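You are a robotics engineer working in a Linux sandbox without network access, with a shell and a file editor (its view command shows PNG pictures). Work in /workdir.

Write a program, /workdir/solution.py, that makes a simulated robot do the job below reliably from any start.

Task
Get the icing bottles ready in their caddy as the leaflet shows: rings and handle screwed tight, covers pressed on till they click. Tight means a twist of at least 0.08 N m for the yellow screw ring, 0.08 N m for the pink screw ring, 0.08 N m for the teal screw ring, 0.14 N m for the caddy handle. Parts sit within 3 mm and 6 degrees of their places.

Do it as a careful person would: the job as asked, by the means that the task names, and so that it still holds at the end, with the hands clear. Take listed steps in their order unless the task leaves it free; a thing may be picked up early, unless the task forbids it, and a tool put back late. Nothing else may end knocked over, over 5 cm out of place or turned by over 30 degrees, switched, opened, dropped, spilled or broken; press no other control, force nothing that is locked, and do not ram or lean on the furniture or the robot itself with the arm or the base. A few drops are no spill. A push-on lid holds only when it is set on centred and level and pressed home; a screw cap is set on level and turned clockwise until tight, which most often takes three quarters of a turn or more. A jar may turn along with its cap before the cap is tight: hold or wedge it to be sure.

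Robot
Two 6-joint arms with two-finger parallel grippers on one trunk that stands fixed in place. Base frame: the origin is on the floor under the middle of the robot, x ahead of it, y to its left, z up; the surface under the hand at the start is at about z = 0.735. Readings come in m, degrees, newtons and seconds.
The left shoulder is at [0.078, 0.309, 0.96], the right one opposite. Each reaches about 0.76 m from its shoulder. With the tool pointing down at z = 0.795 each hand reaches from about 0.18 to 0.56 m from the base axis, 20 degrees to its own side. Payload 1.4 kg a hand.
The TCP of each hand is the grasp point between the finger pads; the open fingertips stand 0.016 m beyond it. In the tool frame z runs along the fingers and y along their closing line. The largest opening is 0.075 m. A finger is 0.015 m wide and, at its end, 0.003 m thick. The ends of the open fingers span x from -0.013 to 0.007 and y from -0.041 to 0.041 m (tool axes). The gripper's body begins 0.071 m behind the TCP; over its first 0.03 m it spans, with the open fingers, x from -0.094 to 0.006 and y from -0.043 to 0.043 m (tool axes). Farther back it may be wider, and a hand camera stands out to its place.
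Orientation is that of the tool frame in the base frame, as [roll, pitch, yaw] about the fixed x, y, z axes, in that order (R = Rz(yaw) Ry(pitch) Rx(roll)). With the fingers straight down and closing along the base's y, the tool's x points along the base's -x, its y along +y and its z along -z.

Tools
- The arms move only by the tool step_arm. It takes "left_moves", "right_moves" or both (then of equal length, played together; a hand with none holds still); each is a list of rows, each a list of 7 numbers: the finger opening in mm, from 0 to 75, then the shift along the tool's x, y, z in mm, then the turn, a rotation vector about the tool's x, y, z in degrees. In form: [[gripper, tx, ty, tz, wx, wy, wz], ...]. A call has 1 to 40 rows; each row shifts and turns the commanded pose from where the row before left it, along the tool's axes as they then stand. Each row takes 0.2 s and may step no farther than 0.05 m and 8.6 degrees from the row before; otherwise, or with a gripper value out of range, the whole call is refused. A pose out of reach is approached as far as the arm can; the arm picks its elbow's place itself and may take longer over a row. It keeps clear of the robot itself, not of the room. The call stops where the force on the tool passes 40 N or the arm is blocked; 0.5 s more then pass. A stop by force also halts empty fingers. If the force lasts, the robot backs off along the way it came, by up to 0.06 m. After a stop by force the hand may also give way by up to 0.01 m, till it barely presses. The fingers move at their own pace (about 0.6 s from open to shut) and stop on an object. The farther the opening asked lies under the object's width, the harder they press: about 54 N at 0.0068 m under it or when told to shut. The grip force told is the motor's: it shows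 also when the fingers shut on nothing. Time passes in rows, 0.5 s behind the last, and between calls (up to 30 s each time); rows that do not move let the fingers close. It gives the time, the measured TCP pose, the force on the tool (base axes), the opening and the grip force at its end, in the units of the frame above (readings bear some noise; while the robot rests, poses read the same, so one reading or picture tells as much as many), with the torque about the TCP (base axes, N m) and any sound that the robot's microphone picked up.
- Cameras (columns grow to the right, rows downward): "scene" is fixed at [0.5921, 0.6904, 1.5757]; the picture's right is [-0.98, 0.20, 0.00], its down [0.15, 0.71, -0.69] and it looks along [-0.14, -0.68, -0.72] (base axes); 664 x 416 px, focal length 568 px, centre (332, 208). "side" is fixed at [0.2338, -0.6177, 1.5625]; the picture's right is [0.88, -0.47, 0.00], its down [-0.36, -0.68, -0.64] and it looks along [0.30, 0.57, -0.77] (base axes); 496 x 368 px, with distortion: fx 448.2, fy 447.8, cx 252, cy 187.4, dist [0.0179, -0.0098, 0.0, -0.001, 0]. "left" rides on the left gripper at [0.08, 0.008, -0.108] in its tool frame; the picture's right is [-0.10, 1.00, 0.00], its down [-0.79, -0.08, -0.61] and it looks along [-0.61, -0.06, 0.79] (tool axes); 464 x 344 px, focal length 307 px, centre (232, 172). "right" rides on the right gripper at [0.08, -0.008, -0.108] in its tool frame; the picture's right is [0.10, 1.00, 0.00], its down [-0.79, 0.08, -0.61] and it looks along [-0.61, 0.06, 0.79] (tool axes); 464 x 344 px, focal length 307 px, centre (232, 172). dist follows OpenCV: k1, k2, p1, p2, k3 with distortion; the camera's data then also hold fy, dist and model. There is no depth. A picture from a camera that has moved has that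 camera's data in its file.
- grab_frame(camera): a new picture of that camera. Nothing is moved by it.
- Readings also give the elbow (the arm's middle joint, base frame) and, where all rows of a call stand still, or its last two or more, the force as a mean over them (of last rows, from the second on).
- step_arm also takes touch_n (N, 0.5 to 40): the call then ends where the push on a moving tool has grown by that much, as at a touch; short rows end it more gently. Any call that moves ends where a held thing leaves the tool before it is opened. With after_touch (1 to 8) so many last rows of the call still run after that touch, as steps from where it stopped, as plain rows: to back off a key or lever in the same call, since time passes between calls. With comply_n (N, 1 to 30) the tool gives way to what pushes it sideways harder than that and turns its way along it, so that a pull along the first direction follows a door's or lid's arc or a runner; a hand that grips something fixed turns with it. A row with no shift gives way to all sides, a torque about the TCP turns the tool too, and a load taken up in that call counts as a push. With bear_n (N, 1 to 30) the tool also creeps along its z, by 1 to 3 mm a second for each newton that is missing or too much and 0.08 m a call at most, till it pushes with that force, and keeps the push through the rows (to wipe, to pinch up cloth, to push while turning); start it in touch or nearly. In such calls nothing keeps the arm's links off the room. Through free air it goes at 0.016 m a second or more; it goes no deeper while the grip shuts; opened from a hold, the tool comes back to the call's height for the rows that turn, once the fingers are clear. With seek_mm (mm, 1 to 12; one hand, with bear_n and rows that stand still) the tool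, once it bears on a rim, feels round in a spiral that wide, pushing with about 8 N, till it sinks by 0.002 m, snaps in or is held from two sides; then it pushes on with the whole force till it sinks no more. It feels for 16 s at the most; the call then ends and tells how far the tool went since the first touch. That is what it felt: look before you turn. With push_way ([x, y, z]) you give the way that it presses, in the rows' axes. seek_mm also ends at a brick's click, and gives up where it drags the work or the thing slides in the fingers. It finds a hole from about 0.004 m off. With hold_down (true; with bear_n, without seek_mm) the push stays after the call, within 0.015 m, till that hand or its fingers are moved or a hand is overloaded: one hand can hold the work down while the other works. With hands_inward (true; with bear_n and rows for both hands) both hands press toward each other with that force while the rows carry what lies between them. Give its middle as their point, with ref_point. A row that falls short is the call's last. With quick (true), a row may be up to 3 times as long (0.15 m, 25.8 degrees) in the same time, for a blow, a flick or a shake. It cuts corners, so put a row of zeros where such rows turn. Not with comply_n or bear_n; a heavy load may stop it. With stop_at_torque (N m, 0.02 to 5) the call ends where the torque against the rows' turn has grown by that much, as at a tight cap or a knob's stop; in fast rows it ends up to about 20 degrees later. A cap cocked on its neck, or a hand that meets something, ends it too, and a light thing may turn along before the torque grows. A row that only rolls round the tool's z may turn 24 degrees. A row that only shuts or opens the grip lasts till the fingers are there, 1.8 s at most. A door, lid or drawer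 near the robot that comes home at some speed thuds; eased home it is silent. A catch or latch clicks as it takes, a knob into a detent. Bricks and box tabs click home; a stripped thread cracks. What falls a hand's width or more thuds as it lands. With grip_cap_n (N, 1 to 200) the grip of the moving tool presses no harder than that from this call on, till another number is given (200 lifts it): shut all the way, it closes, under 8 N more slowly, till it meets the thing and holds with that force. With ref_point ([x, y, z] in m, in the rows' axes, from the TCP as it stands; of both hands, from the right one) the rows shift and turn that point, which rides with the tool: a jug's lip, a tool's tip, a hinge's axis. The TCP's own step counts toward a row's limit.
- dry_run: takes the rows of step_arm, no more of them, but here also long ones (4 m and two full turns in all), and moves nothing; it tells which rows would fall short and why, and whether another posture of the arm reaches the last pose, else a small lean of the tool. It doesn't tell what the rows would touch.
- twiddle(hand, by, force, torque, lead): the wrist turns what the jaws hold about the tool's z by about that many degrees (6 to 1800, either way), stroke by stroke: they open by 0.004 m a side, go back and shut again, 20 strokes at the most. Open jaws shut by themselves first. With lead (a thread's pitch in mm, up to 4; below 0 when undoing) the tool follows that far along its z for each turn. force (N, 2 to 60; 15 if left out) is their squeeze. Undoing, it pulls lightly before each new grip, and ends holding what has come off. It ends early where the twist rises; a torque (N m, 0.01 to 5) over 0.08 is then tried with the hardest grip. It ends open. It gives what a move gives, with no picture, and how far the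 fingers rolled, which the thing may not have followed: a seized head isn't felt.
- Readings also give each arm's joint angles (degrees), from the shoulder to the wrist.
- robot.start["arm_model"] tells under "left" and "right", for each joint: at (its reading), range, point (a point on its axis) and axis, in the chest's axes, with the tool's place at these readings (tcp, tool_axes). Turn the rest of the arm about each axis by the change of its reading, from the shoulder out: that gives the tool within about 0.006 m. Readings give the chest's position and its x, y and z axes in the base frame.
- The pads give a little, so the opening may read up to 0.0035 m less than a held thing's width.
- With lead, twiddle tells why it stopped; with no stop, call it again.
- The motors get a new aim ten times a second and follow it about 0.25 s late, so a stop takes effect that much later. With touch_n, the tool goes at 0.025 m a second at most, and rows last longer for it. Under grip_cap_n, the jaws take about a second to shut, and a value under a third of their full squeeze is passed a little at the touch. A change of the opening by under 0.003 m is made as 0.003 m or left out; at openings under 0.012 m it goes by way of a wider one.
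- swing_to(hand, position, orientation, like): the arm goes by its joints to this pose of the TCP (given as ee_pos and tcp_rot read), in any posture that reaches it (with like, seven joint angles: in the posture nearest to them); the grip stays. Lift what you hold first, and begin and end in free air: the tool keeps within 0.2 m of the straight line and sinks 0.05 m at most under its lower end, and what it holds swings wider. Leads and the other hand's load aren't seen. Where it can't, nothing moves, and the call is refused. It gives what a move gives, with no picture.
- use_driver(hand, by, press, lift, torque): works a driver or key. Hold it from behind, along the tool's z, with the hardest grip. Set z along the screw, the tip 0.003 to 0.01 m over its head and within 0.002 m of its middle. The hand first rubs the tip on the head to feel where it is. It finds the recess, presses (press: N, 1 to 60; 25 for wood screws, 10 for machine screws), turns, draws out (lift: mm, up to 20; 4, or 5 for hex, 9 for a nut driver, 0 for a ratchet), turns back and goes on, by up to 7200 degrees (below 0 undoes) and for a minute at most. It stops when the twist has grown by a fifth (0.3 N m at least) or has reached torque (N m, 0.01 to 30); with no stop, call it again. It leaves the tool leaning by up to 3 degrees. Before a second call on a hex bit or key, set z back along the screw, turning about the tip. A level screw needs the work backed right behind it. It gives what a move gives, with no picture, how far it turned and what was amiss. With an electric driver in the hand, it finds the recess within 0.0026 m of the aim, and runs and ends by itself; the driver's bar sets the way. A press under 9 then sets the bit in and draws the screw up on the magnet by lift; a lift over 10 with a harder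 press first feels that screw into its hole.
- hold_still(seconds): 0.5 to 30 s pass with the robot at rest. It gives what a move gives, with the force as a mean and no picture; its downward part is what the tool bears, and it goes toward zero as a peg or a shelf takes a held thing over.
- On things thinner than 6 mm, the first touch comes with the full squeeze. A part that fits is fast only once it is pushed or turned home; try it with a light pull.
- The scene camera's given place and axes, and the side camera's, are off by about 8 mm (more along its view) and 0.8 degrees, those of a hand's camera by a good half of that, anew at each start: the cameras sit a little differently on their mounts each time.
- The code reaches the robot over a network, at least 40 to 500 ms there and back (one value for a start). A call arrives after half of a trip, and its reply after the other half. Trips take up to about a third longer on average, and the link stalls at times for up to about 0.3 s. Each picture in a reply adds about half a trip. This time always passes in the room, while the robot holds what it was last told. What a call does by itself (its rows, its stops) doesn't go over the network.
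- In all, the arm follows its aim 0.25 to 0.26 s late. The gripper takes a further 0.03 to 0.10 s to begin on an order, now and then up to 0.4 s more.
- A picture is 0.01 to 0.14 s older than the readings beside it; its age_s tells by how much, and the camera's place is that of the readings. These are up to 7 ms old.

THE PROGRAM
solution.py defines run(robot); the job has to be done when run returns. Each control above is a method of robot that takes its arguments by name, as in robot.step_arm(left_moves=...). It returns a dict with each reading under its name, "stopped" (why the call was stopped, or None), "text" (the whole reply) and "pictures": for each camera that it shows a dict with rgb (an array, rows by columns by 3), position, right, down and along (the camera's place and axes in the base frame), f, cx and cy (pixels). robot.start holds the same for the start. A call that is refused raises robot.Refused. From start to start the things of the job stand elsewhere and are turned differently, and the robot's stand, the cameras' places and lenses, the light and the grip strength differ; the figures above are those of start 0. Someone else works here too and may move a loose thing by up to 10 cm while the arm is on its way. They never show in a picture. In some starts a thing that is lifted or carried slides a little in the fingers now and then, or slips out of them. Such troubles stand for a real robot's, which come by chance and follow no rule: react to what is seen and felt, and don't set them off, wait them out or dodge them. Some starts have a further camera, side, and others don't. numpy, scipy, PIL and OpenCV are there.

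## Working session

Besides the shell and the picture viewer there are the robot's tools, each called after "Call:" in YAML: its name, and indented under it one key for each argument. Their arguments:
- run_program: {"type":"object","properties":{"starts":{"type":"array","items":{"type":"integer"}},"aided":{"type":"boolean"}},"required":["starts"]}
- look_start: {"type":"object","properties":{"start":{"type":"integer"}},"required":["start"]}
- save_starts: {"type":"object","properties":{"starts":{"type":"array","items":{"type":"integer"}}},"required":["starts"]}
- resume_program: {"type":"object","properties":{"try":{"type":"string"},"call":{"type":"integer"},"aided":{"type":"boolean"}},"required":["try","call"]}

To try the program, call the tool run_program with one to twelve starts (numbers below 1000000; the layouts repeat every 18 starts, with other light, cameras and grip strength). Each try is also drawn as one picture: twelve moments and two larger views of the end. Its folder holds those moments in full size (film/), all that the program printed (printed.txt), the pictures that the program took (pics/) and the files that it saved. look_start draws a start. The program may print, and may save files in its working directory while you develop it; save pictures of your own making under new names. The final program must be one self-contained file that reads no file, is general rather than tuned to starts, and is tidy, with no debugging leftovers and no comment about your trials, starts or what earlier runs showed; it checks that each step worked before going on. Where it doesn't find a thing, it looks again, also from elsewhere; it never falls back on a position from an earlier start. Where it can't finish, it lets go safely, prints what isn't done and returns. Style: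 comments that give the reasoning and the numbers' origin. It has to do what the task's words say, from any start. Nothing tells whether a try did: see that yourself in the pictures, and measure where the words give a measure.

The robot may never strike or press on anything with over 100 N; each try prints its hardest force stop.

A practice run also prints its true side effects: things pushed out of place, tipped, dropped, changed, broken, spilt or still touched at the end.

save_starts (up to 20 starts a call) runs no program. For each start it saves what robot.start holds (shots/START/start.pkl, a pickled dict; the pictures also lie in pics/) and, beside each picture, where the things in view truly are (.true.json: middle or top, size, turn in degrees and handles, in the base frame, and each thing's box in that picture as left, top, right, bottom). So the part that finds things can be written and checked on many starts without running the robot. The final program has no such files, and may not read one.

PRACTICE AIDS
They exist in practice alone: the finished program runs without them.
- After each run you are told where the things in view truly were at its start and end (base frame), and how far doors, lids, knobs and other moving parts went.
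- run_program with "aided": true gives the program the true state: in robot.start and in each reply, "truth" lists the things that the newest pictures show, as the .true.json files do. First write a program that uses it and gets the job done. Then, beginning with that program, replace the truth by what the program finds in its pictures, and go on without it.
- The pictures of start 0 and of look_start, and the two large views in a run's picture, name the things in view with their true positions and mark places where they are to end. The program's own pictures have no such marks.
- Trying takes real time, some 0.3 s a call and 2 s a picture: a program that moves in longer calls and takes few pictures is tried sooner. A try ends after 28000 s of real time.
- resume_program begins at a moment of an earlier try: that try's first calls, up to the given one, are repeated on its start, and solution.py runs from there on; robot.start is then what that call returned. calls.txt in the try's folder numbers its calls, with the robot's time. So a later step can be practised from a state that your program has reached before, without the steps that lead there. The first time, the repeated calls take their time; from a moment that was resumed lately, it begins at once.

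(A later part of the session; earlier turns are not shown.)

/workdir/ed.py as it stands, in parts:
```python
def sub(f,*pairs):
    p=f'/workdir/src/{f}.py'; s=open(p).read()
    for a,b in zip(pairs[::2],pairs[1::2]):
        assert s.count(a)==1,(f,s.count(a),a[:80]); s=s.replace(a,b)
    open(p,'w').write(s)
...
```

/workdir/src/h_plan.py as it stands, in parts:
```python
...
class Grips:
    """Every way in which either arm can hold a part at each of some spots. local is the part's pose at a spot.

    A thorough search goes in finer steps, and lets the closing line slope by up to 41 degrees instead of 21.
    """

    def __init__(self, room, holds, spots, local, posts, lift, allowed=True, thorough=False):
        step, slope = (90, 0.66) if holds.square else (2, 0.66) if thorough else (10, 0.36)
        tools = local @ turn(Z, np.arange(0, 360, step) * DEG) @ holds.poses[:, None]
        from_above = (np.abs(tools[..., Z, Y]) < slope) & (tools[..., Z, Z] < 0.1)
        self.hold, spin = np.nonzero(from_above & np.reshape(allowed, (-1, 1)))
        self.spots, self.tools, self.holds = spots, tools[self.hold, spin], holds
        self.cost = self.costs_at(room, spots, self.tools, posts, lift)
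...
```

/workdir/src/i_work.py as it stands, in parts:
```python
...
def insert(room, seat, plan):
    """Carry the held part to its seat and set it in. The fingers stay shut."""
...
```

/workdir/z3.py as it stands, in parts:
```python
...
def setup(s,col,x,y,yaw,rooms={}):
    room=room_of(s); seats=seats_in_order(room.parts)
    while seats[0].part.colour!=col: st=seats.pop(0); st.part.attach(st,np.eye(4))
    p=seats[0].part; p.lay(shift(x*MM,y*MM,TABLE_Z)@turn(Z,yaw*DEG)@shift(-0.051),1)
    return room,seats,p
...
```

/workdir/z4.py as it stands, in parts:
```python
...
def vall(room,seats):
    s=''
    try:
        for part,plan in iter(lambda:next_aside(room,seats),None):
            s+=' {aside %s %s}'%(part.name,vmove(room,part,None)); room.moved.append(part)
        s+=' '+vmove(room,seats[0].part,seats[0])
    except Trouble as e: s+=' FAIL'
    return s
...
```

```bash
cd /workdir && cat src/j_job.py; sed -n 1,50p src/a_geo.py; cat z3.py z4.py w8.py r5.py
```

```text
# ---------------------------------------------------------------- the job

def inspect(room, seat, arm=None):
    """Check from two sides, in doubt from more, that a part sits in its seat. One that doesn't is noted as loose."""
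    part = seat.part
    arm = arm or min(room.arms, key=lambda arm: norm(arm.T[:3, 3] - part.middle))
    meant, play = shift(*part.local[:2, 3], -seat.travel) if seat.thread and seat.fast else part.local, part.sigma
    points = apply(part.T, UP * part.length * np.array([[0.5], [0.7], [0.9]]))
    # Rings and covers hide much of what tells them from the things beneath, and one that came fast is surely there.
    least = BORNE_OUT if part.kind in ("bottle", "nozzle", "brush") else 0 if seat.fast else REFUTED
    for count in (1, 2):
        views = lookouts(room, arm, seat, points, arm.q[None], count)
        part.local = meant
        part.expect(3, (4, 4, 4 * (part.kind == "bottle")))
        try:
            support, seen = look_at_seat(room, arm, seat, views), part.T
        finally:
            off = step_of(inv(meant) @ part.local)
            part.local, part.prior, part.sigma = meant, meant, play
        say('  final', off / U6, '%.2f' % support, tstr(arm.robot, part, True))
        # These limits are the task's 3 mm and 6 degrees plus the fit's own error; a part that is in can't be off by so much.
        if support >= least and off[Z] < 4 * MM and norm(off[:2]) < 4 * MM and norm(off[3:]) < 9 * DEG:
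            return
        arm.partner.bad_goals.append(views[0])
    if support < least or not seat.thread and part.kind != "cover":
        part.attach(Frame(seen), np.eye(4), 1, (2, 2, 0))
        raise Lost(part) if support < least else Trouble(f"the {part.name} sits askew")
    if seat.thread and seat.turned < seat.thread - 200 * DEG and seat.fast:
        seat.pushed, seat.fast = 0.0, False
        raise Trouble(f"the {part.name} stopped short of its thread's end")


def mount(room, seat):
    """Put one part into its seat and make it fast, going on from however far that has got."""
    part, arm = seat.part, None
    if not seat.filled:
        plan = fetch(room, seat)
        arm = plan.arm
        insert(room, seat, plan)
        if seat.thread:
            room.make_way(arm, arm.joints_for(about(part, np.linspace(0, FIRST_STROKE, 4)) @ arm.T))
            stroke(arm, seat, FIRST_STROKE)
        elif not seat.fast:
            # The carrying grip may lean, and then slides under the harder presses.
            press_home(arm, seat, PRESSES[:2])
        open_fingers(arm)
        withdraw(arm, [part] + seat.stack)
    if not seat.fast:
        if seat.thread:
            arm = screw(room, seat)
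        else:
            arm = regrip(room, seat)[0]
            press_home(arm, seat, PRESSES)
            open_fingers(arm)
        withdraw(arm, [part] + seat.stack)
    if not seat.fast:
        raise Trouble(f"the {part.name} did not click")
    inspect(room, seat, arm)


def check_hands(room):
    """Feel whether each hand still has its part, and open one that is shut on something else. Returns the parts dropped."""
    dropped = []
    for arm in room.arms:
        if arm.load:
            arm.set_fingers(0)
            if arm.width < arm.load_width - 5 * MM:
                part, arm.load = arm.load, None
                dropped.append(part.lay(shift(*part.middle[:2], TABLE_Z), 0))
        if not arm.load and arm.opening == 0 and arm.width > 3 * MM:
            open_fingers(arm)
    return dropped


def recover(room, trouble):
    """After a trouble: shun the postures that it came in, and find what has gone missing."""
    for arm in room.arms:
        if arm.goal is not None:
            arm.bad_goals.append(arm.goal)
        arm.goal = None
    lost = check_hands(room)
    if isinstance(trouble, Lost) and trouble.part not in lost:
        lost.append(trouble.part)
    for part in lost:
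        if isinstance(part.parent, Seat):
            inspect(room, part.parent)
        else:
            find_again(room, part)


def persist(room, seats):
    """Mount the first of the parts that are still to go, trying anew after each trouble."""
    trouble = None
    for arm in room.arms:
        arm.goal, arm.bad_goals = None, []
    for _ in range(10):
        try:
            if trouble:
                recover(room, trouble)
            make_room(room, seats)
            return mount(room, seats[0])
        except Trouble as new_trouble:
            trouble = new_trouble
            say('TROUBLE', trouble, [a.reply['stopped'] for a in room.arms], tstr(room.arms[0].robot, seats[0].part, True))
    raise trouble


def stand_down(room):
    """Set down what is still held, and take both hands clear of the work."""
    for arm in room.arms:
        for _ in range(3):
            try:
                check_hands(room)
                if arm.load:
                    put_down(room, arm, Plan(room, arm.load))
                room.travel(arm, room.home(arm))
                break
            except Trouble as trouble:
                print(f"While taking the {arm.hand} hand away: {trouble}.")


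def run(robot):
    room, seats = Room(robot), None
    try:
        missing = survey(room)
        if missing:
            raise Trouble("not found: " + ", ".join(missing))
        seats = seats_in_order(room.parts)
        while seats:
            say_step(room, seats)
            persist(room, seats)
            seats.pop(0)
        print("Done: every part is in its place, screwed tight or clicked on.")
    except Exception as error:
        # Whatever ended the job, the hands still have to let go and get clear.
        say(_tb.format_exc())
        print(f"Not done: {', '.join(seat.part.name for seat in seats) if seats else 'any of the job'}; {error}.")
    stand_down(room)
"""Get the icing bottles ready in their caddy, as the leaflet shows.

The leaflet's steps: bottles into their pockets, a nozzle on each, the ring of each bottle's colour screwed tight, the
covers pressed on till they click, the handle screwed tight, the brush into its hole.

The fits leave under a millimetre of play, while the arms are soft and stand some degrees off their readings. So:
- Everything is measured by fitting the parts' outlines to the hand cameras' pictures. The first fits, to the caddy and
  the fingers, also give the errors of the joints and of the cameras' mounts.
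- The arms are steered joint by joint, allowing for friction and sag, and while one hand sets a part in, the other
  watches from the side.
- A step counts only once it is seen, felt or heard to have worked. After any trouble the part is looked for again and
  the step is planned anew from there.

Lengths are in metres and angles in radians, unless a comment says otherwise.
"""
import math
from contextlib import contextmanager, suppress
from itertools import combinations, islice, product

import cv2
import numpy as np
from scipy.optimize import least_squares
from scipy.spatial import ConvexHull
from scipy.spatial.transform import Rotation

MM = 0.001
DEG = math.pi / 180
# The height of the table, as the task gives it.
TABLE_Z = 0.735
UP = np.array([0.0, 0.0, 1.0])
X, Y, Z = 0, 1, 2


class Trouble(Exception):
    """A step didn't work out; it is tried anew from what a fresh look shows."""


# ---------------------------------------------------------------- poses (4x4, also in stacks)

def unit(v):
    return np.asarray(v, float) / np.linalg.norm(v, axis=-1, keepdims=True)


def norm(v):
    return np.linalg.norm(v, axis=-1)


def wrap(angle, period=2 * math.pi):
    return (angle + period / 2) % period - period / 2

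from r3 import *
import re
def cases(sel=None):
    for l in open('tmp/nones.txt'):
        m=re.match(r'\s+none (\d+) (\w+) bottle \[\s*([-\d.]+)\s+([-\d.]+)\s*\] rest 1 yaw ([-\d]+)',l)
        yield int(m[1]),m[2],float(m[3]),float(m[4]),float(m[5])
def setup(s,col,x,y,yaw,rooms={}):
    room=room_of(s); seats=seats_in_order(room.parts)
    while seats[0].part.colour!=col: st=seats.pop(0); st.part.attach(st,np.eye(4))
    p=seats[0].part; p.lay(shift(x*MM,y*MM,TABLE_Z)@turn(Z,yaw*DEG)@shift(-0.051),1)
    return room,seats,p
def chain(room,seat):
    p=seat.part; s=''; lean=lambda T:np.arccos(-T[2,2])/DEG
    try:
        for k in range(4):
            P=Plan(room,p,seat); a=P.arm
            s+='[%.1f] %s%.0f w%.0f slope%.0f'%(P.cost,a.hand[0],lean(P.tool),P.width/MM,np.arcsin(abs(P.tool[2,1]))/DEG); a.load=p; a.by_tips=P.shaky; a.width=P.width; p.attach(Frame(shift(*PADS),Frame(P.tool)),inv(P.tool@shift(*PADS))@p.T)
            P=Plan(room,p,seat); a.load=None; s+='>%.0f'%lean(P.tool)
            if P.rest is None: break
            s+='s%d '%P.rest; p.lay(P.then@inv(RESTS[p.kind][P.rest][0]),P.rest)
    except Trouble as e: s+='FAIL'
    return s
if __name__=='__main__':
    bad=0; C=list(cases())[int(sys.argv[2])::int(sys.argv[3])]
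    for c in C:
        room,seats,p=setup(*c); t=time.time()
        if sys.argv[1]=='q':
            h=Holds(p); g=first_grips(room,p,h)[0]; cost=g.cost.min(initial=np.inf); bad+=np.isinf(cost)
            print(c,'%.1f'%cost,len(h.width),'%.1fs'%(time.time()-t),flush=True)
        else: print(c,chain(room,seats[0]),'%.0fs'%(time.time()-t),flush=True)
    print('bad',bad,'of',len(C))
from z3 import *
def vmove(room,p,seat):
    s=''
    for k in range(4):
        P=Plan(room,p,seat); a=P.arm; lean=lambda T:np.arccos(-T[2,2])/DEG
        s+='[%.1f] %s%.0f w%.0f at%.0f sl%.0f'%(P.cost,a.hand[0],lean(P.tool),P.width/MM,apply(inv(P.in_hand),PADS)[2]/MM,np.arcsin(abs(P.tool[2,1]))/DEG); a.load=p; a.by_tips=P.shaky; a.width=P.width; p.attach(Frame(shift(*PADS),Frame(P.tool)),inv(shift(*PADS))@P.in_hand)
        try: P=Plan(room,p,seat)
        finally: a.load=None
        s+='>%.0f'%lean(P.tool)
        if P.rest is None: break
        s+='s%d '%P.rest; p.lay(P.then@inv(RESTS[p.kind][P.rest][0]),P.rest)
        if seat is None: break
    return s
def vall(room,seats):
    s=''
    try:
        for part,plan in iter(lambda:next_aside(room,seats),None):
            s+=' {aside %s %s}'%(part.name,vmove(room,part,None)); room.moved.append(part)
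        s+=' '+vmove(room,seats[0].part,seats[0])
    except Trouble as e: s+=' FAIL'
    return s
if __name__=='__main__':
    C=list(cases())[int(sys.argv[1])::int(sys.argv[2])]
    if len(sys.argv)>3: C=[c for c in C if any(str(c) in l and ' inf ' in l for l in open(sys.argv[3]))]
    for c in C:
        room,seats,p=setup(*c); t=time.time(); print(c,vall(room,seats),'%.0fs'%(time.time()-t),flush=True)
from r3 import *
pitch=float(sys.argv[1])
for s in sys.argv[2:]:
    room=room_of(s)
    for a in room.arms: a.chain.correct(np.radians([0,0,0,pitch,0,0])-a.chain.zero)
    print(s,pitch,' | '.join(virtual(room)),flush=True)
from r3 import *
os.chdir('/workdir/tmp'); f=Fake(G,0); f.truth=None; f.r['time_s']=0; f.seen={}
room=room_of(sys.argv[1],f) if len(sys.argv)<4 else undump(glob.glob('/workdir/runs/%s/ck%02d_*'%(sys.argv[2],int(sys.argv[3])))[0],f); f.adopt(room)
def examine(room,pictures,parts,reaches=None):
    pairs=[(p,b) for b in parts for p in pictures]; fit(pairs,room.parts,()); return {p:1 for p in parts}
G['examine']=examine; _fit=G['fit']; G['fit']=lambda pairs,others=(),reaches=():_fit(pairs,others,())
def grip(arm,width,sq): arm.set_fingers(width); return True
G['grip']=grip; f.r.update({h+'_grip_force':0 for h in('left','right')}); G['dump']=lambda *a:0; f.r['heard']='snap'
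_sf=Arm.set_fingers
def set_fingers(arm,opening,**k): _sf(arm,arm.width if arm.load and opening==0 else opening,**k)
Arm.set_fingers=set_fingers
_stroke=G['stroke']
def stroke(arm,seat,angle):
    f.r[arm.hand+'_wrist_torque']=[0,0,0.5*(seat.turned>seat.thread)]; return _stroke(arm,seat,angle)
G['stroke']=stroke; G['Room']=lambda r:room; G['survey']=lambda r:[]; G['_log'][0]=open('/workdir/tmp/say%s.txt'%sys.argv[1],'w')
t=time.time(); G['_run'](f); print(f.t,f.n,time.time()-t)
```

```bash
cd /workdir && python3 - <<'E'
from ed import *
sub('h_plan.py','''    A thorough search goes in finer steps, and lets the closing line slope by up to 41 degrees instead of 21.
''','''    The closing line may slope by 21 degrees, or by 41 in a thorough search, which also goes in finer steps. A square
    part has only four ways to each hold, so it is always allowed the steeper slope.
''')
E
cat ed.py | head -30; ls tmp/B* ; head -3 tmp/B* | cut -c1-400
(cat > tmp/c703.py <<'E'
import sys; sys.path.insert(0,'/workdir')
from z4 import *
for yaw in (-95,85,-60,-130):
    room,seats,p=setup(1,'yellow',649,30,yaw); t=time.time(); print(yaw,vall(room,seats),'%.0fs'%(time.time()-t),flush=True)
E
timeout 500 python3 tmp/c703.py) &
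timeout 500 python3 w8.py 0 0 2 4 ; wait
```

```text
def sub(f,*pairs):
    p=f'/workdir/src/{f}.py'; s=open(p).read()
    for a,b in zip(pairs[::2],pairs[1::2]):
        assert s.count(a)==1,(f,s.count(a),a[:80]); s=s.replace(a,b)
    open(p,'w').write(s)
def fn(f,start,end,new):
    """replace from the line that starts with `start` up to (not incl.) the one that starts with `end` (None: end of file)"""
    p=f'/workdir/src/{f}.py'; s=open(p).read(); assert s.count('\n'+start)==1,(f,start,s.count('\n'+start))
    i=s.index('\n'+start)+1; j=len(s) if end is None else s.index('\n'+end,i)+1
    open(p,'w').write(s[:i]+new+s[j:])
tmp/B
0 0.0 bo:2.8 l44>44 | bo:0.8 l12>12 | bo:1.0 l16>16 | no:2.2 r32>32 | no:3.0 r44>44 | no:1.7 l32>32 | ri:2.0 r36>36 | ri:1.5 r28>28 | ri:0.8 r16>16 | co:6.0 r34>64 | co:3.3 r33>64 | co:3.1 r33>64 | ha:5.4 l5w12>5s0 l31w30>56 | br:1.0 l4>4
1 0.0 bo:1.4 r24>24 | bo:1.5 l28>28 | bo:1.6 r28>28 | no:1.0 l16>16 | no:1.4 r24>24 | no:0.7 r8>8 | ri:1.3 r28>28 | ri:0.7 l8>8 | ri:0.6 r12>12 | co:6.3 r7>7s0 r33>64 | co:3.1 r33>64 | co:5.0 r49>48 | ha:4.5 r15w30>76 | br:0.9 l4>4
12 0.0 bo:4.3 r56>56 | bo:0.7 l8>8 | bo:1.2 l16>16 | no:0.8 r8>8 | no:0.7 r16>16 | no:0.7 r4>4 | ri:1.2 r24>24 | ri:0.5 r8>8 | ri:0.7 r8>8 | co:6.3 r1>1s0 r33>64 | co:6.9 r25>25s0 r33>64 | co:3.6 r33>64 | ha:5.8 l18w30>72 | br:1.2 l8>8
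-95  {aside teal bottle [4.0] r28 w44 at54 sl0>28s0 } [16.2] r39 w24 at91 sl20>56s0 [0.7] l12 w44 at54 sl0>12 11s
85  [17.2] l35 w24 at91 sl30>72s0 [0.7] l12 w44 at54 sl0>12 6s
-60  [12.3] l38 w44 at7 sl0>38s1 [3.0] l30 w44 at55 sl0>60 6s
0 0.0 bo:2.8 l44>44 | bo:0.8 l12>12 | bo:1.0 l16>16 | no:2.2 r32>32 | no:3.0 r44>44 | no:1.7 l32>32 | ri:2.0 r36>36 | ri:1.5 r28>28 | ri:0.8 r16>16 | co:6.0 r34>64 | co:3.3 r33>64 | co:3.1 r33>64 | ha:5.4 l5w12>5s0 l31w30>56 | br:1.0 l4>4
-130  {aside teal bottle [4.0] r28 w44 at54 sl0>28s0 } [6.8] r50 w44 at60 sl0>40s0 [1.1] r16 w44 at54 sl0>16 12s
2 0.0 bo:2.0 l32>32 | bo:0.9 l16>16 | bo:1.8 l28>28 | no:2.1 l32>32 | no:0.9 l8>8 | no:1.2 r20>20 | ri:2.4 l40>40 | ri:2.0 r36>36 | ri:3.7 r48>48 | co:15.8 l54>54s0 l33>64 (18s) | co:6.1 r5>5s0 r33>64 (18s) | co:3.1 r33>64 | ha:6.5 l16w12>13s0 l31w30>56 | br:1.1 l8>8
4 0.0 bo:3.6 l52>52 | bo:1.6 l28>28 | bo:8.3 r64>64 | no:3.5 r48>48 | no:1.5 l28>28 | no:1.5 r28>28 | ri:4.5 r48>48 | ri:2.6 r40>40 | ri:1.6 r32>32 | co:7.6 r1>1s0 r33>64 (23s) | co:6.1 r3>3s0 r33>64 (16s) | co:10.7 r41w31>7s0 r33>64 (16s) | ha:5.7 l11w30>11s0 l31w30>56 | br:2.0 l32>32Traceback (most recent call last):
  File "<stdin>", line 2, in <module>
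  File "/workdir/ed.py", line 2, in sub
    p=f'/workdir/src/{f}.py'; s=open(p).read()
                                ~~~~^^^
FileNotFoundError: [Errno 2] No such file or directory: '/workdir/src/h_plan.py.py'
```

```bash
cd /workdir && python3 - <<'E'
from ed import *
sub('h_plan','''    A thorough search goes in finer steps, and lets the closing line slope by up to 41 degrees instead of 21.
''','''    The closing line may slope by 21 degrees, or by 41 in a thorough search, which also goes in finer steps. A square
    part has only four ways to each hold, so it is always allowed the steeper slope.
''')
E
grep -E '^(2|4) ' tmp/B | cut -c1-420; timeout 500 python3 r5.py 12; python3 final.py solution.py; md5sum solution.py; rm -rf old/src_027; cp -r src old/src_027; cp solution.py old/solution_027.py; grep -n -i -E 'trial|start [0-9]|earlier run|debug|say\(|truth' solution.py
```

```text
2 0.0 bo:2.0 l32>32 | bo:0.9 l16>16 | bo:1.8 l28>28 | no:2.1 l32>32 | no:0.9 l8>8 | no:1.2 r20>20 | ri:2.4 l40>40 | ri:2.0 r36>36 | ri:3.7 r48>48 | co:15.8 l54>54s0 l33>64 | co:6.1 r5>5s0 r33>64 | co:3.1 r33>64 | ha:6.5 l16w12>13s0 l31w30>56 | br:1.1 l8>8
4 0.0 bo:3.6 l52>52 | bo:1.6 l28>28 | bo:8.3 r64>64 | no:3.5 r48>48 | no:1.5 l28>28 | no:1.5 r28>28 | ri:4.5 r48>48 | ri:2.6 r40>40 | ri:1.6 r32>32 | co:7.6 r1>1s0 r33>64 | co:6.1 r3>3s0 r33>64 | co:10.7 r41w31>7s0 r33>64 | ha:5.7 l11w30>11s0 l31w30>56 | br:2.0 l32>32
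Done: every part is in its place, screwed tight or clicked on.
2037.5000000002706 697 94.79244923591614
unused ['_']
undefined []
2469 lines; longest [(126, 1804), (126, 1824), (126, 1913), (126, 2049), (126, 2324), (127, 1130), (127, 1944), (128, 1113), (128, 1312), (128, 1336), (128, 1834), (128, 2264)]
b021a258fe3e7b724140b73bb980d3f3  solution.py
```

Call:
run_program:
  starts: [714,715,716,717,718,719,720,721,722,723,724,725]

```text
start 714: the program ran to its end; ended at 3185 s after 1148 calls; force stops 0; side effects: none; picture: runs/027_start714/film.png
truly, at the start (base frame, m): bottle caddy middle [0.332, 0.055, 0.756], turned 63.0 degrees; yellow icing bottle middle [0.5, 0.26, 0.786], turned 151.0 degrees; piping nozzle middle [0.428, -0.252, 0.752], turned 38.0 degrees; pink icing bottle middle [0.522, 0.071, 0.786], turned 168.0 degrees; piping nozzle middle [0.531, -0.158, 0.752], turned 162.0 degrees; teal icing bottle middle [0.627, 0.027, 0.786], turned 156.0 degrees; piping nozzle middle [0.317, -0.284, 0.752], turned -115.0 degrees; nozzle brush middle [0.341, 0.245, 0.796], turned -90.0 degrees; yellow screw ring middle [0.308, -0.379, 0.743], turned -177.0 degrees; nozzle cover middle [0.42, -0.339, 0.746], turned 176.0 degrees; pink screw ring middle [0.275, -0.176, 0.743], turned -139.0 degrees; nozzle cover middle [0.481, -0.3, 0.746], turned 39.0 degrees; teal screw ring middle [0.585, -0.127, 0.743], turned -24.0 degrees; nozzle cover middle [0.54, -0.04, 0.746], turned -110.0 degrees; caddy handle middle [0.381, 0.293, 0.747], turned 155.0 degrees; white guide ring middle [0.335, -0.47, 0.743], turned -90.0 degrees
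truly, at the end (base frame, m): bottle caddy middle [0.333, 0.052, 0.756], turned 60.0 degrees; yellow icing bottle middle [0.333, 0.0, 0.794], turned 58.0 degrees; piping nozzle middle [0.333, 0.0, 0.854], turned -86.0 degrees; pink icing bottle middle [0.287, 0.077, 0.794], turned 59.0 degrees; piping nozzle middle [0.287, 0.078, 0.854], turned 109.0 degrees; teal icing bottle middle [0.377, 0.078, 0.794], turned 149.0 degrees; piping nozzle middle [0.377, 0.078, 0.854], turned 132.0 degrees; nozzle brush middle [0.392, 0.018, 0.799], turned -48.0 degrees; yellow screw ring middle [0.333, 0.0, 0.834], turned 40.0 degrees; nozzle cover middle [0.287, 0.078, 0.858], turned 157.0 degrees; pink screw ring middle [0.287, 0.077, 0.834], turned -94.0 degrees; nozzle cover middle [0.333, 0.0, 0.858], turned -144.0 degrees; teal screw ring middle [0.377, 0.078, 0.834], turned 123.0 degrees; nozzle cover middle [0.377, 0.078, 0.858], turned -152.0 degrees; caddy handle middle [0.333, 0.052, 0.847], turned 45.0 degrees; white guide ring middle [0.335, -0.47, 0.743], turned -90.0 degrees
Done: every part is in its place, screwed tight or clicked on.

start 715: the program ran to its end; ended at 2865 s after 1162 calls; force stops 0; side effects: none; picture: runs/027_start715/film.png
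truly, at the start (base frame, m): bottle caddy middle [0.493, 0.149, 0.756], turned -85.0 degrees; yellow icing bottle middle [0.356, 0.293, 0.786], turned 11.0 degrees; piping nozzle middle [0.328, 0.094, 0.752], turned 116.0 degrees; pink icing bottle middle [0.319, 0.193, 0.786], turned 111.0 degrees; piping nozzle middle [0.359, -0.011, 0.752], turned 169.0 degrees; teal icing bottle middle [0.322, 0.45, 0.786], turned -26.0 degrees; piping nozzle middle [0.636, 0.194, 0.752], turned 47.0 degrees; nozzle brush middle [0.391, 0.395, 0.796], turned -90.0 degrees; yellow screw ring middle [0.51, -0.247, 0.743], turned 89.0 degrees; nozzle cover middle [0.46, -0.051, 0.746], turned -99.0 degrees; pink screw ring middle [0.527, -0.15, 0.743], turned -3.0 degrees; nozzle cover middle [0.46, -0.101, 0.746], turned 147.0 degrees; teal screw ring middle [0.606, -0.115, 0.743], turned 8.0 degrees; nozzle cover middle [0.365, -0.175, 0.746], turned -14.0 degrees; caddy handle middle [0.65, 0.315, 0.747], turned 7.0 degrees; white guide ring middle [0.385, -0.32, 0.743], turned -90.0 degrees
truly, at the end (base frame, m): bottle caddy middle [0.493, 0.149, 0.756], turned -85.0 degrees; yellow icing bottle middle [0.464, 0.192, 0.794], turned -177.0 degrees; piping nozzle middle [0.472, 0.102, 0.854], turned -50.0 degrees; pink icing bottle middle [0.545, 0.154, 0.794], turned -177.0 degrees; piping nozzle middle [0.545, 0.154, 0.854], turned -163.0 degrees; teal icing bottle middle [0.471, 0.103, 0.794], turned 3.0 degrees; piping nozzle middle [0.464, 0.192, 0.854], turned 91.0 degrees; nozzle brush middle [0.426, 0.144, 0.799], turned 38.0 degrees; yellow screw ring middle [0.464, 0.192, 0.834], turned -45.0 degrees; nozzle cover middle [0.545, 0.154, 0.858], turned -3.0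 degrees; pink screw ring middle [0.545, 0.154, 0.834], turned 137.0 degrees; nozzle cover middle [0.472, 0.102, 0.858], turned 126.0 degrees; teal screw ring middle [0.471, 0.103, 0.834], turned 155.0 degrees; nozzle cover middle [0.464, 0.192, 0.858], turned 146.0 degrees; caddy handle middle [0.493, 0.149, 0.847], turned 173.0 degrees; white guide ring middle [0.385, -0.32, 0.743], turned -90.0 degrees
Done: every part is in its place, screwed tight or clicked on.

start 716: the program ran to its end; ended at 2829 s after 1148 calls; force stops 0; side effects: none; picture: runs/027_start716/film.png
truly, at the start (base frame, m): bottle caddy middle [0.489, 0.088, 0.756], turned -94.0 degrees; yellow icing bottle middle [0.395, 0.232, 0.786], turned -71.0 degrees; piping nozzle middle [0.44, 0.341, 0.752], turned 3.0 degrees; pink icing bottle middle [0.611, 0.275, 0.786], turned -30.0 degrees; piping nozzle middle [0.698, 0.168, 0.752], turned 93.0 degrees; teal icing bottle middle [0.423, 0.462, 0.786], turned -63.0 degrees; piping nozzle middle [0.515, 0.342, 0.752], turned -100.0 degrees; nozzle brush middle [0.391, 0.395, 0.796], turned -90.0 degrees; yellow screw ring middle [0.587, -0.054, 0.743], turned 96.0 degrees; nozzle cover middle [0.309, 0.132, 0.746], turned -161.0 degrees; pink screw ring middle [0.472, -0.163, 0.743], turned 149.0 degrees; nozzle cover middle [0.671, -0.144, 0.746], turned -164.0 degrees; teal screw ring middle [0.415, -0.238, 0.743], turned -4.0 degrees; nozzle cover middle [0.413, -0.046, 0.746], turned 145.0 degrees; caddy handle middle [0.309, 0.261, 0.747], turned 72.0 degrees; white guide ring middle [0.385, -0.32, 0.743], turned -90.0 degrees
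truly, at the end (base frame, m): bottle caddy middle [0.489, 0.089, 0.756], turned -94.0 degrees; yellow icing bottle middle [0.466, 0.135, 0.794], turned -96.0 degrees; piping nozzle middle [0.466, 0.136, 0.854], turned 157.0 degrees; pink icing bottle middle [0.541, 0.085, 0.794], turned -6.0 degrees; piping nozzle middle [0.46, 0.046, 0.854], turned 67.0 degrees; teal icing bottle middle [0.46, 0.046, 0.794], turned 84.0 degrees; piping nozzle middle [0.541, 0.086, 0.854], turned 74.0 degrees; nozzle brush middle [0.421, 0.094, 0.799], turned 26.0 degrees; yellow screw ring middle [0.466, 0.135, 0.834], turned -123.0 degrees; nozzle cover middle [0.46, 0.046, 0.858], turned 125.0 degrees; pink screw ring middle [0.541, 0.085, 0.834], turned -69.0 degrees; nozzle cover middle [0.541, 0.086, 0.858], turned -149.0 degrees; teal screw ring middle [0.46, 0.046, 0.834], turned 97.0 degrees; nozzle cover middle [0.466, 0.136, 0.858], turned 105.0 degrees; caddy handle middle [0.489, 0.089, 0.847], turned 174.0 degrees; white guide ring middle [0.385, -0.32, 0.743], turned -90.0 degrees
Done: every part is in its place, screwed tight or clicked on.

start 717: the program ran to its end; ended at 2663 s after 1155 calls; force stops 0; side effects: none; picture: runs/027_start717/film.png
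truly, at the start (base frame, m): bottle caddy middle [0.49, -0.065, 0.756], turned -90.0 degrees; yellow icing bottle middle [0.51, 0.231, 0.786], turned 29.0 degrees; piping nozzle middle [0.434, -0.282, 0.752], turned 115.0 degrees; pink icing bottle middle [0.67, 0.104, 0.786], turned -40.0 degrees; piping nozzle middle [0.495, -0.411, 0.752], turned 42.0 degrees; teal icing bottle middle [0.587, -0.275, 0.786], turned -176.0 degrees; piping nozzle middle [0.33, -0.184, 0.752], turned -121.0 degrees; nozzle brush middle [0.391, 0.195, 0.796], turned -90.0 degrees; yellow screw ring middle [0.63, -0.015, 0.743], turned 123.0 degrees; nozzle cover middle [0.427, -0.356, 0.746], turned -93.0 degrees; pink screw ring middle [0.587, -0.4, 0.743], turned -103.0 degrees; nozzle cover middle [0.339, -0.288, 0.746], turned -167.0 degrees; teal screw ring middle [0.42, -0.2, 0.743], turned 137.0 degrees; nozzle cover middle [0.642, -0.091, 0.746], turned 160.0 degrees; caddy handle middle [0.298, -0.011, 0.742], turned 112.0 degrees; white guide ring middle [0.385, -0.52, 0.743], turned -90.0 degrees
truly, at the end (base frame, m): bottle caddy middle [0.49, -0.065, 0.756], turned -90.0 degrees; yellow icing bottle middle [0.464, -0.02, 0.794], turned -2.0 degrees; piping nozzle middle [0.465, -0.019, 0.854], turned 174.0 degrees; pink icing bottle middle [0.542, -0.065, 0.794], turned -2.0 degrees; piping nozzle middle [0.464, -0.11, 0.854], turned -109.0 degrees; teal icing bottle middle [0.464, -0.11, 0.794], turned 178.0 degrees; piping nozzle middle [0.542, -0.065, 0.854], turned -73.0 degrees; nozzle brush middle [0.423, -0.064, 0.799], turned 30.0 degrees; yellow screw ring middle [0.464, -0.02, 0.834], turned -113.0 degrees; nozzle cover middle [0.465, -0.019, 0.858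], turned 77.0 degrees; pink screw ring middle [0.542, -0.065, 0.834], turned 52.0 degrees; nozzle cover middle [0.464, -0.11, 0.858], turned 148.0 degrees; teal screw ring middle [0.464, -0.11, 0.834], turned -16.0 degrees; nozzle cover middle [0.542, -0.065, 0.858], turned 177.0 degrees; caddy handle middle [0.49, -0.065, 0.847], turned -65.0 degrees; white guide ring middle [0.385, -0.52, 0.743], turned -90.0 degrees
Done: every part is in its place, screwed tight or clicked on.

start 718: the program ran to its end; ended at 2929 s after 1140 calls; force stops 0; side effects: none; picture: runs/027_start718/film.png
truly, at the start (base frame, m): bottle caddy middle [0.531, 0.039, 0.756], turned -89.0 degrees; yellow icing bottle middle [0.547, 0.326, 0.786], turned -106.0 degrees; piping nozzle middle [0.486, 0.184, 0.752], turned 165.0 degrees; pink icing bottle middle [0.43, 0.236, 0.786], turned -104.0 degrees; piping nozzle middle [0.672, -0.16, 0.752], turned -109.0 degrees; teal icing bottle middle [0.379, -0.042, 0.786], turned -58.0 degrees; piping nozzle middle [0.693, 0.088, 0.752], turned -73.0 degrees; nozzle brush middle [0.441, 0.295, 0.796], turned -90.0 degrees; yellow screw ring middle [0.406, -0.19, 0.743], turned 159.0 degrees; nozzle cover middle [0.552, -0.347, 0.746], turned 117.0 degrees; pink screw ring middle [0.566, -0.169, 0.743], turned 172.0 degrees; nozzle cover middle [0.401, -0.358, 0.746], turned 173.0 degrees; teal screw ring middle [0.392, -0.119, 0.743], turned 138.0 degrees; nozzle cover middle [0.512, -0.19, 0.746], turned -171.0 degrees; caddy handle middle [0.653, 0.276, 0.747], turned -51.0 degrees; white guide ring middle [0.435, -0.42, 0.743], turned -90.0 degrees
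truly, at the end (base frame, m): bottle caddy middle [0.53, 0.041, 0.756], turned -91.0 degrees; yellow icing bottle middle [0.504, 0.086, 0.794], turned -93.0 degrees; piping nozzle middle [0.465, 0.03, 0.773], turned -122.0 degrees; pink icing bottle middle [0.582, 0.04, 0.794], turned 178.0 degrees; piping nozzle middle [0.505, 0.086, 0.854], turned -78.0 degrees; teal icing bottle middle [0.503, -0.004, 0.794], turned -1.0 degrees; piping nozzle middle [0.582, 0.041, 0.854], turned -66.0 degrees; nozzle brush middle [0.441, 0.295, 0.796], turned -90.0 degrees; yellow screw ring middle [0.504, 0.086, 0.834], turned -46.0 degrees; nozzle cover middle [0.552, -0.347, 0.746], turned 117.0 degrees; pink screw ring middle [0.582, 0.04, 0.834], turned -64.0 degrees; nozzle cover middle [0.582, 0.041, 0.858], turned 168.0 degrees; teal screw ring middle [0.503, -0.004, 0.834], turned -76.0 degrees; nozzle cover middle [0.506, -0.005, 0.858], turned 142.0 degrees; caddy handle middle [0.653, 0.276, 0.747], turned -51.0 degrees; white guide ring middle [0.435, -0.42, 0.743], turned -90.0 degrees
Not done: cover, cover, handle, brush; the cover did not click.

start 719: the program ran to its end; ended at 2690 s after 1218 calls; force stops 0; side effects: piping brush is still touched; picture: runs/027_start719/film.png
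truly, at the start (base frame, m): bottle caddy middle [0.507, -0.068, 0.756], turned -93.0 degrees; yellow icing bottle middle [0.695, 0.172, 0.786], turned -143.0 degrees; piping nozzle middle [0.384, -0.285, 0.752], turned -82.0 degrees; pink icing bottle middle [0.486, 0.077, 0.786], turned -83.0 degrees; piping nozzle middle [0.516, -0.31, 0.752], turned 55.0 degrees; teal icing bottle middle [0.29, -0.082, 0.786], turned 35.0 degrees; piping nozzle middle [0.386, -0.412, 0.752], turned 16.0 degrees; nozzle brush middle [0.341, 0.195, 0.796], turned -90.0 degrees; yellow screw ring middle [0.273, 0.009, 0.743], turned -168.0 degrees; nozzle cover middle [0.462, -0.208, 0.746], turned -115.0 degrees; pink screw ring middle [0.491, -0.439, 0.743], turned 73.0 degrees; nozzle cover middle [0.564, -0.223, 0.746], turned 156.0 degrees; teal screw ring middle [0.352, -0.206, 0.743], turned 167.0 degrees; nozzle cover middle [0.317, -0.378, 0.746], turned -169.0 degrees; caddy handle middle [0.524, 0.209, 0.747], turned 6.0 degrees; white guide ring middle [0.335, -0.52, 0.743], turned -90.0 degrees
truly, at the end (base frame, m): bottle caddy middle [0.507, -0.068, 0.756], turned -93.0 degrees; yellow icing bottle middle [0.484, -0.021, 0.794], turned 175.0 degrees; piping nozzle middle [0.484, -0.021, 0.854], turned 124.0 degrees; pink icing bottle middle [0.559, -0.071, 0.794], turned -96.0 degrees; piping nozzle middle [0.478, -0.111, 0.854], turned -12.0 degrees; teal icing bottle middle [0.478, -0.111, 0.794], turned -94.0 degrees; piping nozzle middle [0.559, -0.07, 0.854], turned 92.0 degrees; nozzle brush middle [0.432, -0.067, 0.839], turned 37.0 degrees; yellow screw ring middle [0.484, -0.021, 0.834], turned -115.0 degrees; nozzle cover middle [0.484, -0.021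, 0.858], turned 56.0 degrees; pink screw ring middle [0.559, -0.071, 0.834], turned -53.0 degrees; nozzle cover middle [0.559, -0.07, 0.858], turned 175.0 degrees; teal screw ring middle [0.478, -0.111, 0.834], turned -148.0 degrees; nozzle cover middle [0.478, -0.111, 0.858], turned 155.0 degrees; caddy handle middle [0.507, -0.068, 0.847], turned 156.0 degrees; white guide ring middle [0.335, -0.52, 0.743], turned -90.0 degrees
Not done: brush; the left arm was stopped on its way: None.
While taking the left hand away: no way was found to move the brush.
While taking the left hand away: no way was found to move the brush.
While taking the left hand away: no way was found to move the brush.

start 720: the program ran to its end; ended at 2718 s after 1138 calls; force stops 0; side effects: none; picture: runs/027_start720/film.png
truly, at the start (base frame, m): bottle caddy middle [0.49, 0.035, 0.756], turned -90.0 degrees; yellow icing bottle middle [0.538, 0.288, 0.786], turned -37.0 degrees; piping nozzle middle [0.662, -0.21, 0.752], turned 56.0 degrees; pink icing bottle middle [0.642, 0.082, 0.786], turned 37.0 degrees; piping nozzle middle [0.633, 0.207, 0.752], turned 69.0 degrees; teal icing bottle middle [0.454, 0.198, 0.786], turned 18.0 degrees; piping nozzle middle [0.712, -0.298, 0.752], turned 48.0 degrees; nozzle brush middle [0.391, 0.295, 0.796], turned -90.0 degrees; yellow screw ring middle [0.597, -0.165, 0.743], turned -16.0 degrees; nozzle cover middle [0.351, -0.11, 0.746], turned 19.0 degrees; pink screw ring middle [0.394, -0.316, 0.743], turned -30.0 degrees; nozzle cover middle [0.421, -0.244, 0.746], turned 32.0 degrees; teal screw ring middle [0.433, -0.163, 0.743], turned -159.0 degrees; nozzle cover middle [0.485, -0.287, 0.746],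 turned 154.0 degrees; caddy handle middle [0.307, 0.151, 0.746], turned -128.0 degrees; white guide ring middle [0.385, -0.42, 0.743], turned -90.0 degrees
truly, at the end (base frame, m): bottle caddy middle [0.49, 0.035, 0.756], turned -90.0 degrees; yellow icing bottle middle [0.464, 0.08, 0.794], turned -2.0 degrees; pink icing bottle middle [0.542, 0.035, 0.794], turned 88.0 degrees; piping nozzle middle [0.464, -0.009, 0.854], turned 34.0 degrees; teal icing bottle middle [0.464, -0.01, 0.794], turned -2.0 degrees; piping nozzle middle [0.464, 0.08, 0.854], turned 83.0 degrees; nozzle brush middle [0.422, 0.036, 0.799], turned -141.0 degrees; yellow screw ring middle [0.464, 0.08, 0.834], turned 144.0 degrees; nozzle cover middle [0.542, 0.035, 0.858], turned 179.0 degrees; pink screw ring middle [0.542, 0.035, 0.834], turned 76.0 degrees; nozzle cover middle [0.464, -0.009, 0.858], turned 151.0 degrees; teal screw ring middle [0.464, -0.01, 0.834], turned -43.0 degrees; nozzle cover middle [0.464, 0.08, 0.858], turned 122.0 degrees; caddy handle middle [0.49, 0.035, 0.847], turned -179.0 degrees; white guide ring middle [0.385, -0.42, 0.743], turned -90.0 degrees; purple wave ring middle [0.45, -0.485, 0.743], turned -90.0 degrees
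Done: every part is in its place, screwed tight or clicked on.

start 721: the program ran to its end; ended at 2764 s after 1183 calls; force stops 0; side effects: none; picture: runs/027_start721/film.png
truly, at the start (base frame, m): bottle caddy middle [0.44, 0.035, 0.756], turned -90.0 degrees; yellow icing bottle middle [0.593, 0.101, 0.786], turned -18.0 degrees; piping nozzle middle [0.471, -0.196, 0.752], turned -153.0 degrees; pink icing bottle middle [0.424, -0.13, 0.786], turned -127.0 degrees; piping nozzle middle [0.239, -0.212, 0.752], turned -127.0 degrees; teal icing bottle middle [0.574, -0.069, 0.786], turned -88.0 degrees; piping nozzle middle [0.304, -0.107, 0.752], turned -91.0 degrees; nozzle brush middle [0.341, 0.295, 0.796], turned -90.0 degrees; yellow screw ring middle [0.296, 0.056, 0.743], turned 115.0 degrees; nozzle cover middle [0.471, -0.245, 0.746], turned -129.0 degrees; pink screw ring middle [0.35, -0.202, 0.743], turned -102.0 degrees; nozzle cover middle [0.263, -0.062, 0.746], turned 38.0 degrees; teal screw ring middle [0.395, -0.275, 0.743], turned -119.0 degrees; nozzle cover middle [0.54, -0.231, 0.746], turned 147.0 degrees; caddy handle middle [0.412, 0.2, 0.747], turned -8.0 degrees; white guide ring middle [0.335, -0.42, 0.743], turned -90.0 degrees
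truly, at the end (base frame, m): bottle caddy middle [0.44, 0.035, 0.756], turned -90.0 degrees; yellow icing bottle middle [0.414, 0.08, 0.794], turned 178.0 degrees; piping nozzle middle [0.414, -0.009, 0.854], turned 65.0 degrees; pink icing bottle middle [0.492, 0.035, 0.794], turned 178.0 degrees; piping nozzle middle [0.414, 0.08, 0.854], turned -21.0 degrees; teal icing bottle middle [0.414, -0.01, 0.794], turned -3.0 degrees; piping nozzle middle [0.492, 0.035, 0.854], turned -65.0 degrees; nozzle brush middle [0.372, 0.036, 0.799], turned 39.0 degrees; yellow screw ring middle [0.414, 0.08, 0.834], turned -23.0 degrees; nozzle cover middle [0.414, -0.009, 0.858], turned -160.0 degrees; pink screw ring middle [0.492, 0.035, 0.834], turned 113.0 degrees; nozzle cover middle [0.492, 0.035, 0.858], turned -172.0 degrees; teal screw ring middle [0.414, -0.01, 0.834], turned 17.0 degrees; nozzle cover middle [0.414, 0.08, 0.858], turned 109.0 degrees; caddy handle middle [0.44, 0.035, 0.847], turned -110.0 degrees; white guide ring middle [0.335, -0.42, 0.743], turned -90.0 degrees
Done: every part is in its place, screwed tight or clicked on.

start 722: the program ran to its end; ended at 2974 s after 1175 calls; force stops 0; side effects: none; picture: runs/027_start722/film.png
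truly, at the start (base frame, m): bottle caddy middle [0.54, 0.035, 0.756], turned -90.0 degrees; yellow icing bottle middle [0.469, 0.181, 0.786], turned -53.0 degrees; piping nozzle middle [0.339, 0.022, 0.752], turned 3.0 degrees; pink icing bottle middle [0.357, 0.185, 0.786], turned -158.0 degrees; piping nozzle middle [0.381, -0.01, 0.752], turned -84.0 degrees; teal icing bottle middle [0.62, 0.192, 0.786], turned 104.0 degrees; piping nozzle middle [0.389, 0.05, 0.752], turned 57.0 degrees; nozzle brush middle [0.441, 0.295, 0.796], turned -90.0 degrees; yellow screw ring middle [0.608, -0.296, 0.743], turned 62.0 degrees; nozzle cover middle [0.343, -0.121, 0.746], turned 36.0 degrees; pink screw ring middle [0.379, -0.242, 0.743], turned 173.0 degrees; nozzle cover middle [0.49, -0.232, 0.746], turned -112.0 degrees; teal screw ring middle [0.732, -0.207, 0.743], turned 177.0 degrees; nozzle cover middle [0.725, 0.048, 0.746], turned -112.0 degrees; caddy handle middle [0.625, 0.324, 0.746], turned 41.0 degrees; white guide ring middle [0.435, -0.42, 0.743], turned -90.0 degrees
truly, at the end (base frame, m): bottle caddy middle [0.54, 0.035, 0.756], turned -90.0 degrees; yellow icing bottle middle [0.515, 0.08, 0.794], turned -2.0 degrees; piping nozzle middle [0.515, 0.08, 0.854], turned -177.0 degrees; pink icing bottle middle [0.592, 0.034, 0.794], turned -91.0 degrees; piping nozzle middle [0.593, 0.035, 0.854], turned -98.0 degrees; teal icing bottle middle [0.514, -0.01, 0.794], turned 88.0 degrees; piping nozzle middle [0.514, -0.009, 0.854], turned 0.0 degrees; nozzle brush middle [0.472, 0.036, 0.799], turned -131.0 degrees; yellow screw ring middle [0.515, 0.08, 0.834], turned -124.0 degrees; nozzle cover middle [0.514, -0.009, 0.858], turned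 121.0 degrees; pink screw ring middle [0.592, 0.034, 0.834], turned -39.0 degrees; nozzle cover middle [0.515, 0.08, 0.858], turned 65.0 degrees; teal screw ring middle [0.514, -0.01, 0.834], turned -38.0 degrees; nozzle cover middle [0.593, 0.035, 0.858], turned 22.0 degrees; caddy handle middle [0.54, 0.035, 0.847], turned 163.0 degrees; white guide ring middle [0.435, -0.42, 0.743], turned -90.0 degrees
Done: every part is in its place, screwed tight or clicked on.

start 723: the program ran to its end; ended at 2669 s after 1127 calls; force stops 0; side effects: none; picture: runs/027_start723/film.png
truly, at the start (base frame, m): bottle caddy middle [0.427, 0.005, 0.756], turned -85.0 degrees; yellow icing bottle middle [0.338, 0.195, 0.786], turned -12.0 degrees; piping nozzle middle [0.494, 0.18, 0.752], turned 108.0 degrees; pink icing bottle middle [0.271, 0.083, 0.786], turned 63.0 degrees; piping nozzle middle [0.519, -0.311, 0.752], turned 51.0 degrees; teal icing bottle middle [0.418, 0.198, 0.786], turned 119.0 degrees; piping nozzle middle [0.564, 0.107, 0.752], turned -172.0 degrees; nozzle brush middle [0.341, 0.295, 0.796], turned -90.0 degrees; yellow screw ring middle [0.496, -0.147, 0.743], turned 180.0 degrees; nozzle cover middle [0.608, -0.079, 0.746], turned -95.0 degrees; pink screw ring middle [0.307, -0.264, 0.743], turned -118.0 degrees; nozzle cover middle [0.413, -0.181, 0.746], turned 24.0 degrees; teal screw ring middle [0.283, -0.072, 0.743], turned -73.0 degrees; nozzle cover middle [0.361, -0.177, 0.746], turned -4.0 degrees; caddy handle middle [0.604, 0.203, 0.747], turned 119.0 degrees; white guide ring middle [0.335, -0.42, 0.743], turned -90.0 degrees
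truly, at the end (base frame, m): bottle caddy middle [0.427, 0.005, 0.756], turned -85.0 degrees; yellow icing bottle middle [0.397, 0.048, 0.794], turned 93.0 degrees; piping nozzle middle [0.405, -0.042, 0.854], turned 81.0 degrees; pink icing bottle middle [0.479, 0.01, 0.794], turned -176.0 degrees; piping nozzle middle [0.397, 0.048, 0.854], turned 116.0 degrees; teal icing bottle middle [0.405, -0.042, 0.794], turned 3.0 degrees; piping nozzle middle [0.479, 0.01, 0.854], turned 173.0 degrees; nozzle brush middle [0.359, 0.0, 0.799], turned 44.0 degrees; yellow screw ring middle [0.397, 0.048, 0.834], turned -93.0 degrees; nozzle cover middle [0.479, 0.01, 0.858], turned -11.0 degrees; pink screw ring middle [0.479, 0.01, 0.834], turned -56.0 degrees; nozzle cover middle [0.405, -0.042, 0.858], turned 162.0 degrees; teal screw ring middle [0.405, -0.042, 0.834], turned -32.0 degrees; nozzle cover middle [0.397, 0.048, 0.858], turned 113.0 degrees; caddy handle middle [0.427, 0.005, 0.847], turned -131.0 degrees; white guide ring middle [0.335, -0.42, 0.743], turned -90.0 degrees
Done: every part is in its place, screwed tight or clicked on.

start 724: the program ran to its end; ended at 558 s after 292 calls; force stops 0; side effects: none; picture: runs/027_start724/film.png
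truly, at the start (base frame, m): bottle caddy middle [0.595, -0.001, 0.756], turned -92.0 degrees; yellow icing bottle middle [0.401, 0.09, 0.786], turned -66.0 degrees; piping nozzle middle [0.603, -0.281, 0.752], turned -31.0 degrees; pink icing bottle middle [0.445, -0.101, 0.786], turned -140.0 degrees; piping nozzle middle [0.425, -0.328, 0.752], turned 168.0 degrees; teal icing bottle middle [0.749, -0.152, 0.786], turned -137.0 degrees; piping nozzle middle [0.412, -0.016, 0.752], turned -32.0 degrees; nozzle brush middle [0.491, 0.245, 0.796], turned -90.0 degrees; yellow screw ring middle [0.629, -0.214, 0.743], turned -88.0 degrees; nozzle cover middle [0.524, -0.364, 0.746], turned 9.0 degrees; pink screw ring middle [0.491, -0.243, 0.743], turned -85.0 degrees; nozzle cover middle [0.668, -0.13, 0.746], turned 179.0 degrees; teal screw ring middle [0.458, -0.385, 0.743], turned -147.0 degrees; nozzle cover middle [0.579, -0.351, 0.746], turned -4.0 degrees; caddy handle middle [0.597, 0.164, 0.747], turned 15.0 degrees; white guide ring middle [0.485, -0.47, 0.743], turned -90.0 degrees
truly, at the end (base frame, m): bottle caddy middle [0.594, 0.0, 0.756], turned -91.0 degrees; yellow icing bottle middle [0.401, 0.09, 0.786], turned -66.0 degrees; piping nozzle middle [0.603, -0.281, 0.752], turned -31.0 degrees; pink icing bottle middle [0.646, -0.001, 0.794], turned -91.0 degrees; piping nozzle middle [0.425, -0.328, 0.752], turned 168.0 degrees; teal icing bottle middle [0.749, -0.152, 0.786], turned -137.0 degrees; piping nozzle middle [0.412, -0.016, 0.752], turned -32.0 degrees; nozzle brush middle [0.491, 0.245, 0.796], turned -90.0 degrees; yellow screw ring middle [0.629, -0.214, 0.743], turned -88.0 degrees; nozzle cover middle [0.524, -0.364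, 0.746], turned 9.0 degrees; pink screw ring middle [0.491, -0.243, 0.743], turned -85.0 degrees; nozzle cover middle [0.668, -0.13, 0.746], turned 179.0 degrees; teal screw ring middle [0.458, -0.385, 0.743], turned -147.0 degrees; nozzle cover middle [0.579, -0.351, 0.746], turned -4.0 degrees; caddy handle middle [0.597, 0.164, 0.747], turned 15.0 degrees; white guide ring middle [0.485, -0.47, 0.743], turned -90.0 degrees
Not done: pink bottle, yellow bottle, teal bottle, nozzle, nozzle, nozzle, pink ring, yellow ring, teal ring, cover, cover, cover, handle, brush; no way was found to move the pink bottle.

start 725: the program ran to its end; ended at 2578 s after 1110 calls; force stops 0; side effects: none; picture: runs/027_start725/film.png
truly, at the start (base frame, m): bottle caddy middle [0.522, 0.12, 0.756], turned -84.0 degrees; yellow icing bottle middle [0.654, 0.314, 0.786], turned -9.0 degrees; piping nozzle middle [0.636, -0.086, 0.752], turned 26.0 degrees; pink icing bottle middle [0.336, 0.26, 0.786], turned 33.0 degrees; piping nozzle middle [0.311, 0.13, 0.752], turned 30.0 degrees; teal icing bottle middle [0.514, 0.27, 0.786], turned -67.0 degrees; piping nozzle middle [0.564, -0.203, 0.752], turned -117.0 degrees; nozzle brush middle [0.391, 0.345, 0.796], turned -90.0 degrees; yellow screw ring middle [0.662, -0.144, 0.743], turned -33.0 degrees; nozzle cover middle [0.339, -0.036, 0.746], turned -154.0 degrees; pink screw ring middle [0.317, -0.166, 0.743], turned 16.0 degrees; nozzle cover middle [0.475, -0.219, 0.746], turned -30.0 degrees; teal screw ring middle [0.514, -0.146, 0.743], turned -83.0 degrees; nozzle cover middle [0.491, -0.064, 0.746], turned 122.0 degrees; caddy handle middle [0.661, 0.128, 0.747], turned -92.0 degrees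; white guide ring middle [0.385, -0.37, 0.743], turned -90.0 degrees
truly, at the end (base frame, m): bottle caddy middle [0.522, 0.12, 0.756], turned -85.0 degrees; yellow icing bottle middle [0.492, 0.162, 0.794], turned 5.0 degrees; piping nozzle middle [0.5, 0.074, 0.854], turned 41.0 degrees; pink icing bottle middle [0.574, 0.125, 0.794], turned -177.0 degrees; piping nozzle middle [0.574, 0.125, 0.854], turned 77.0 degrees; teal icing bottle middle [0.5, 0.073, 0.794], turned 5.0 degrees; piping nozzle middle [0.491, 0.162, 0.854], turned -101.0 degrees; nozzle brush middle [0.454, 0.114, 0.799], turned 24.0 degrees; yellow screw ring middle [0.492, 0.162, 0.834], turned 140.0 degrees; nozzle cover middle [0.574, 0.125, 0.858], turned 135.0 degrees; pink screw ring middle [0.574, 0.125, 0.834], turned 177.0 degrees; nozzle cover middle [0.491, 0.162, 0.858], turned 112.0 degrees; teal screw ring middle [0.5, 0.073, 0.834], turned 39.0 degrees; nozzle cover middle [0.5, 0.074, 0.858], turned 83.0 degrees; caddy handle middle [0.522, 0.12, 0.847], turned -133.0 degrees; white guide ring middle [0.385, -0.37, 0.743], turned -90.0 degrees
Done: every part is in its place, screwed tight or clicked on.
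```

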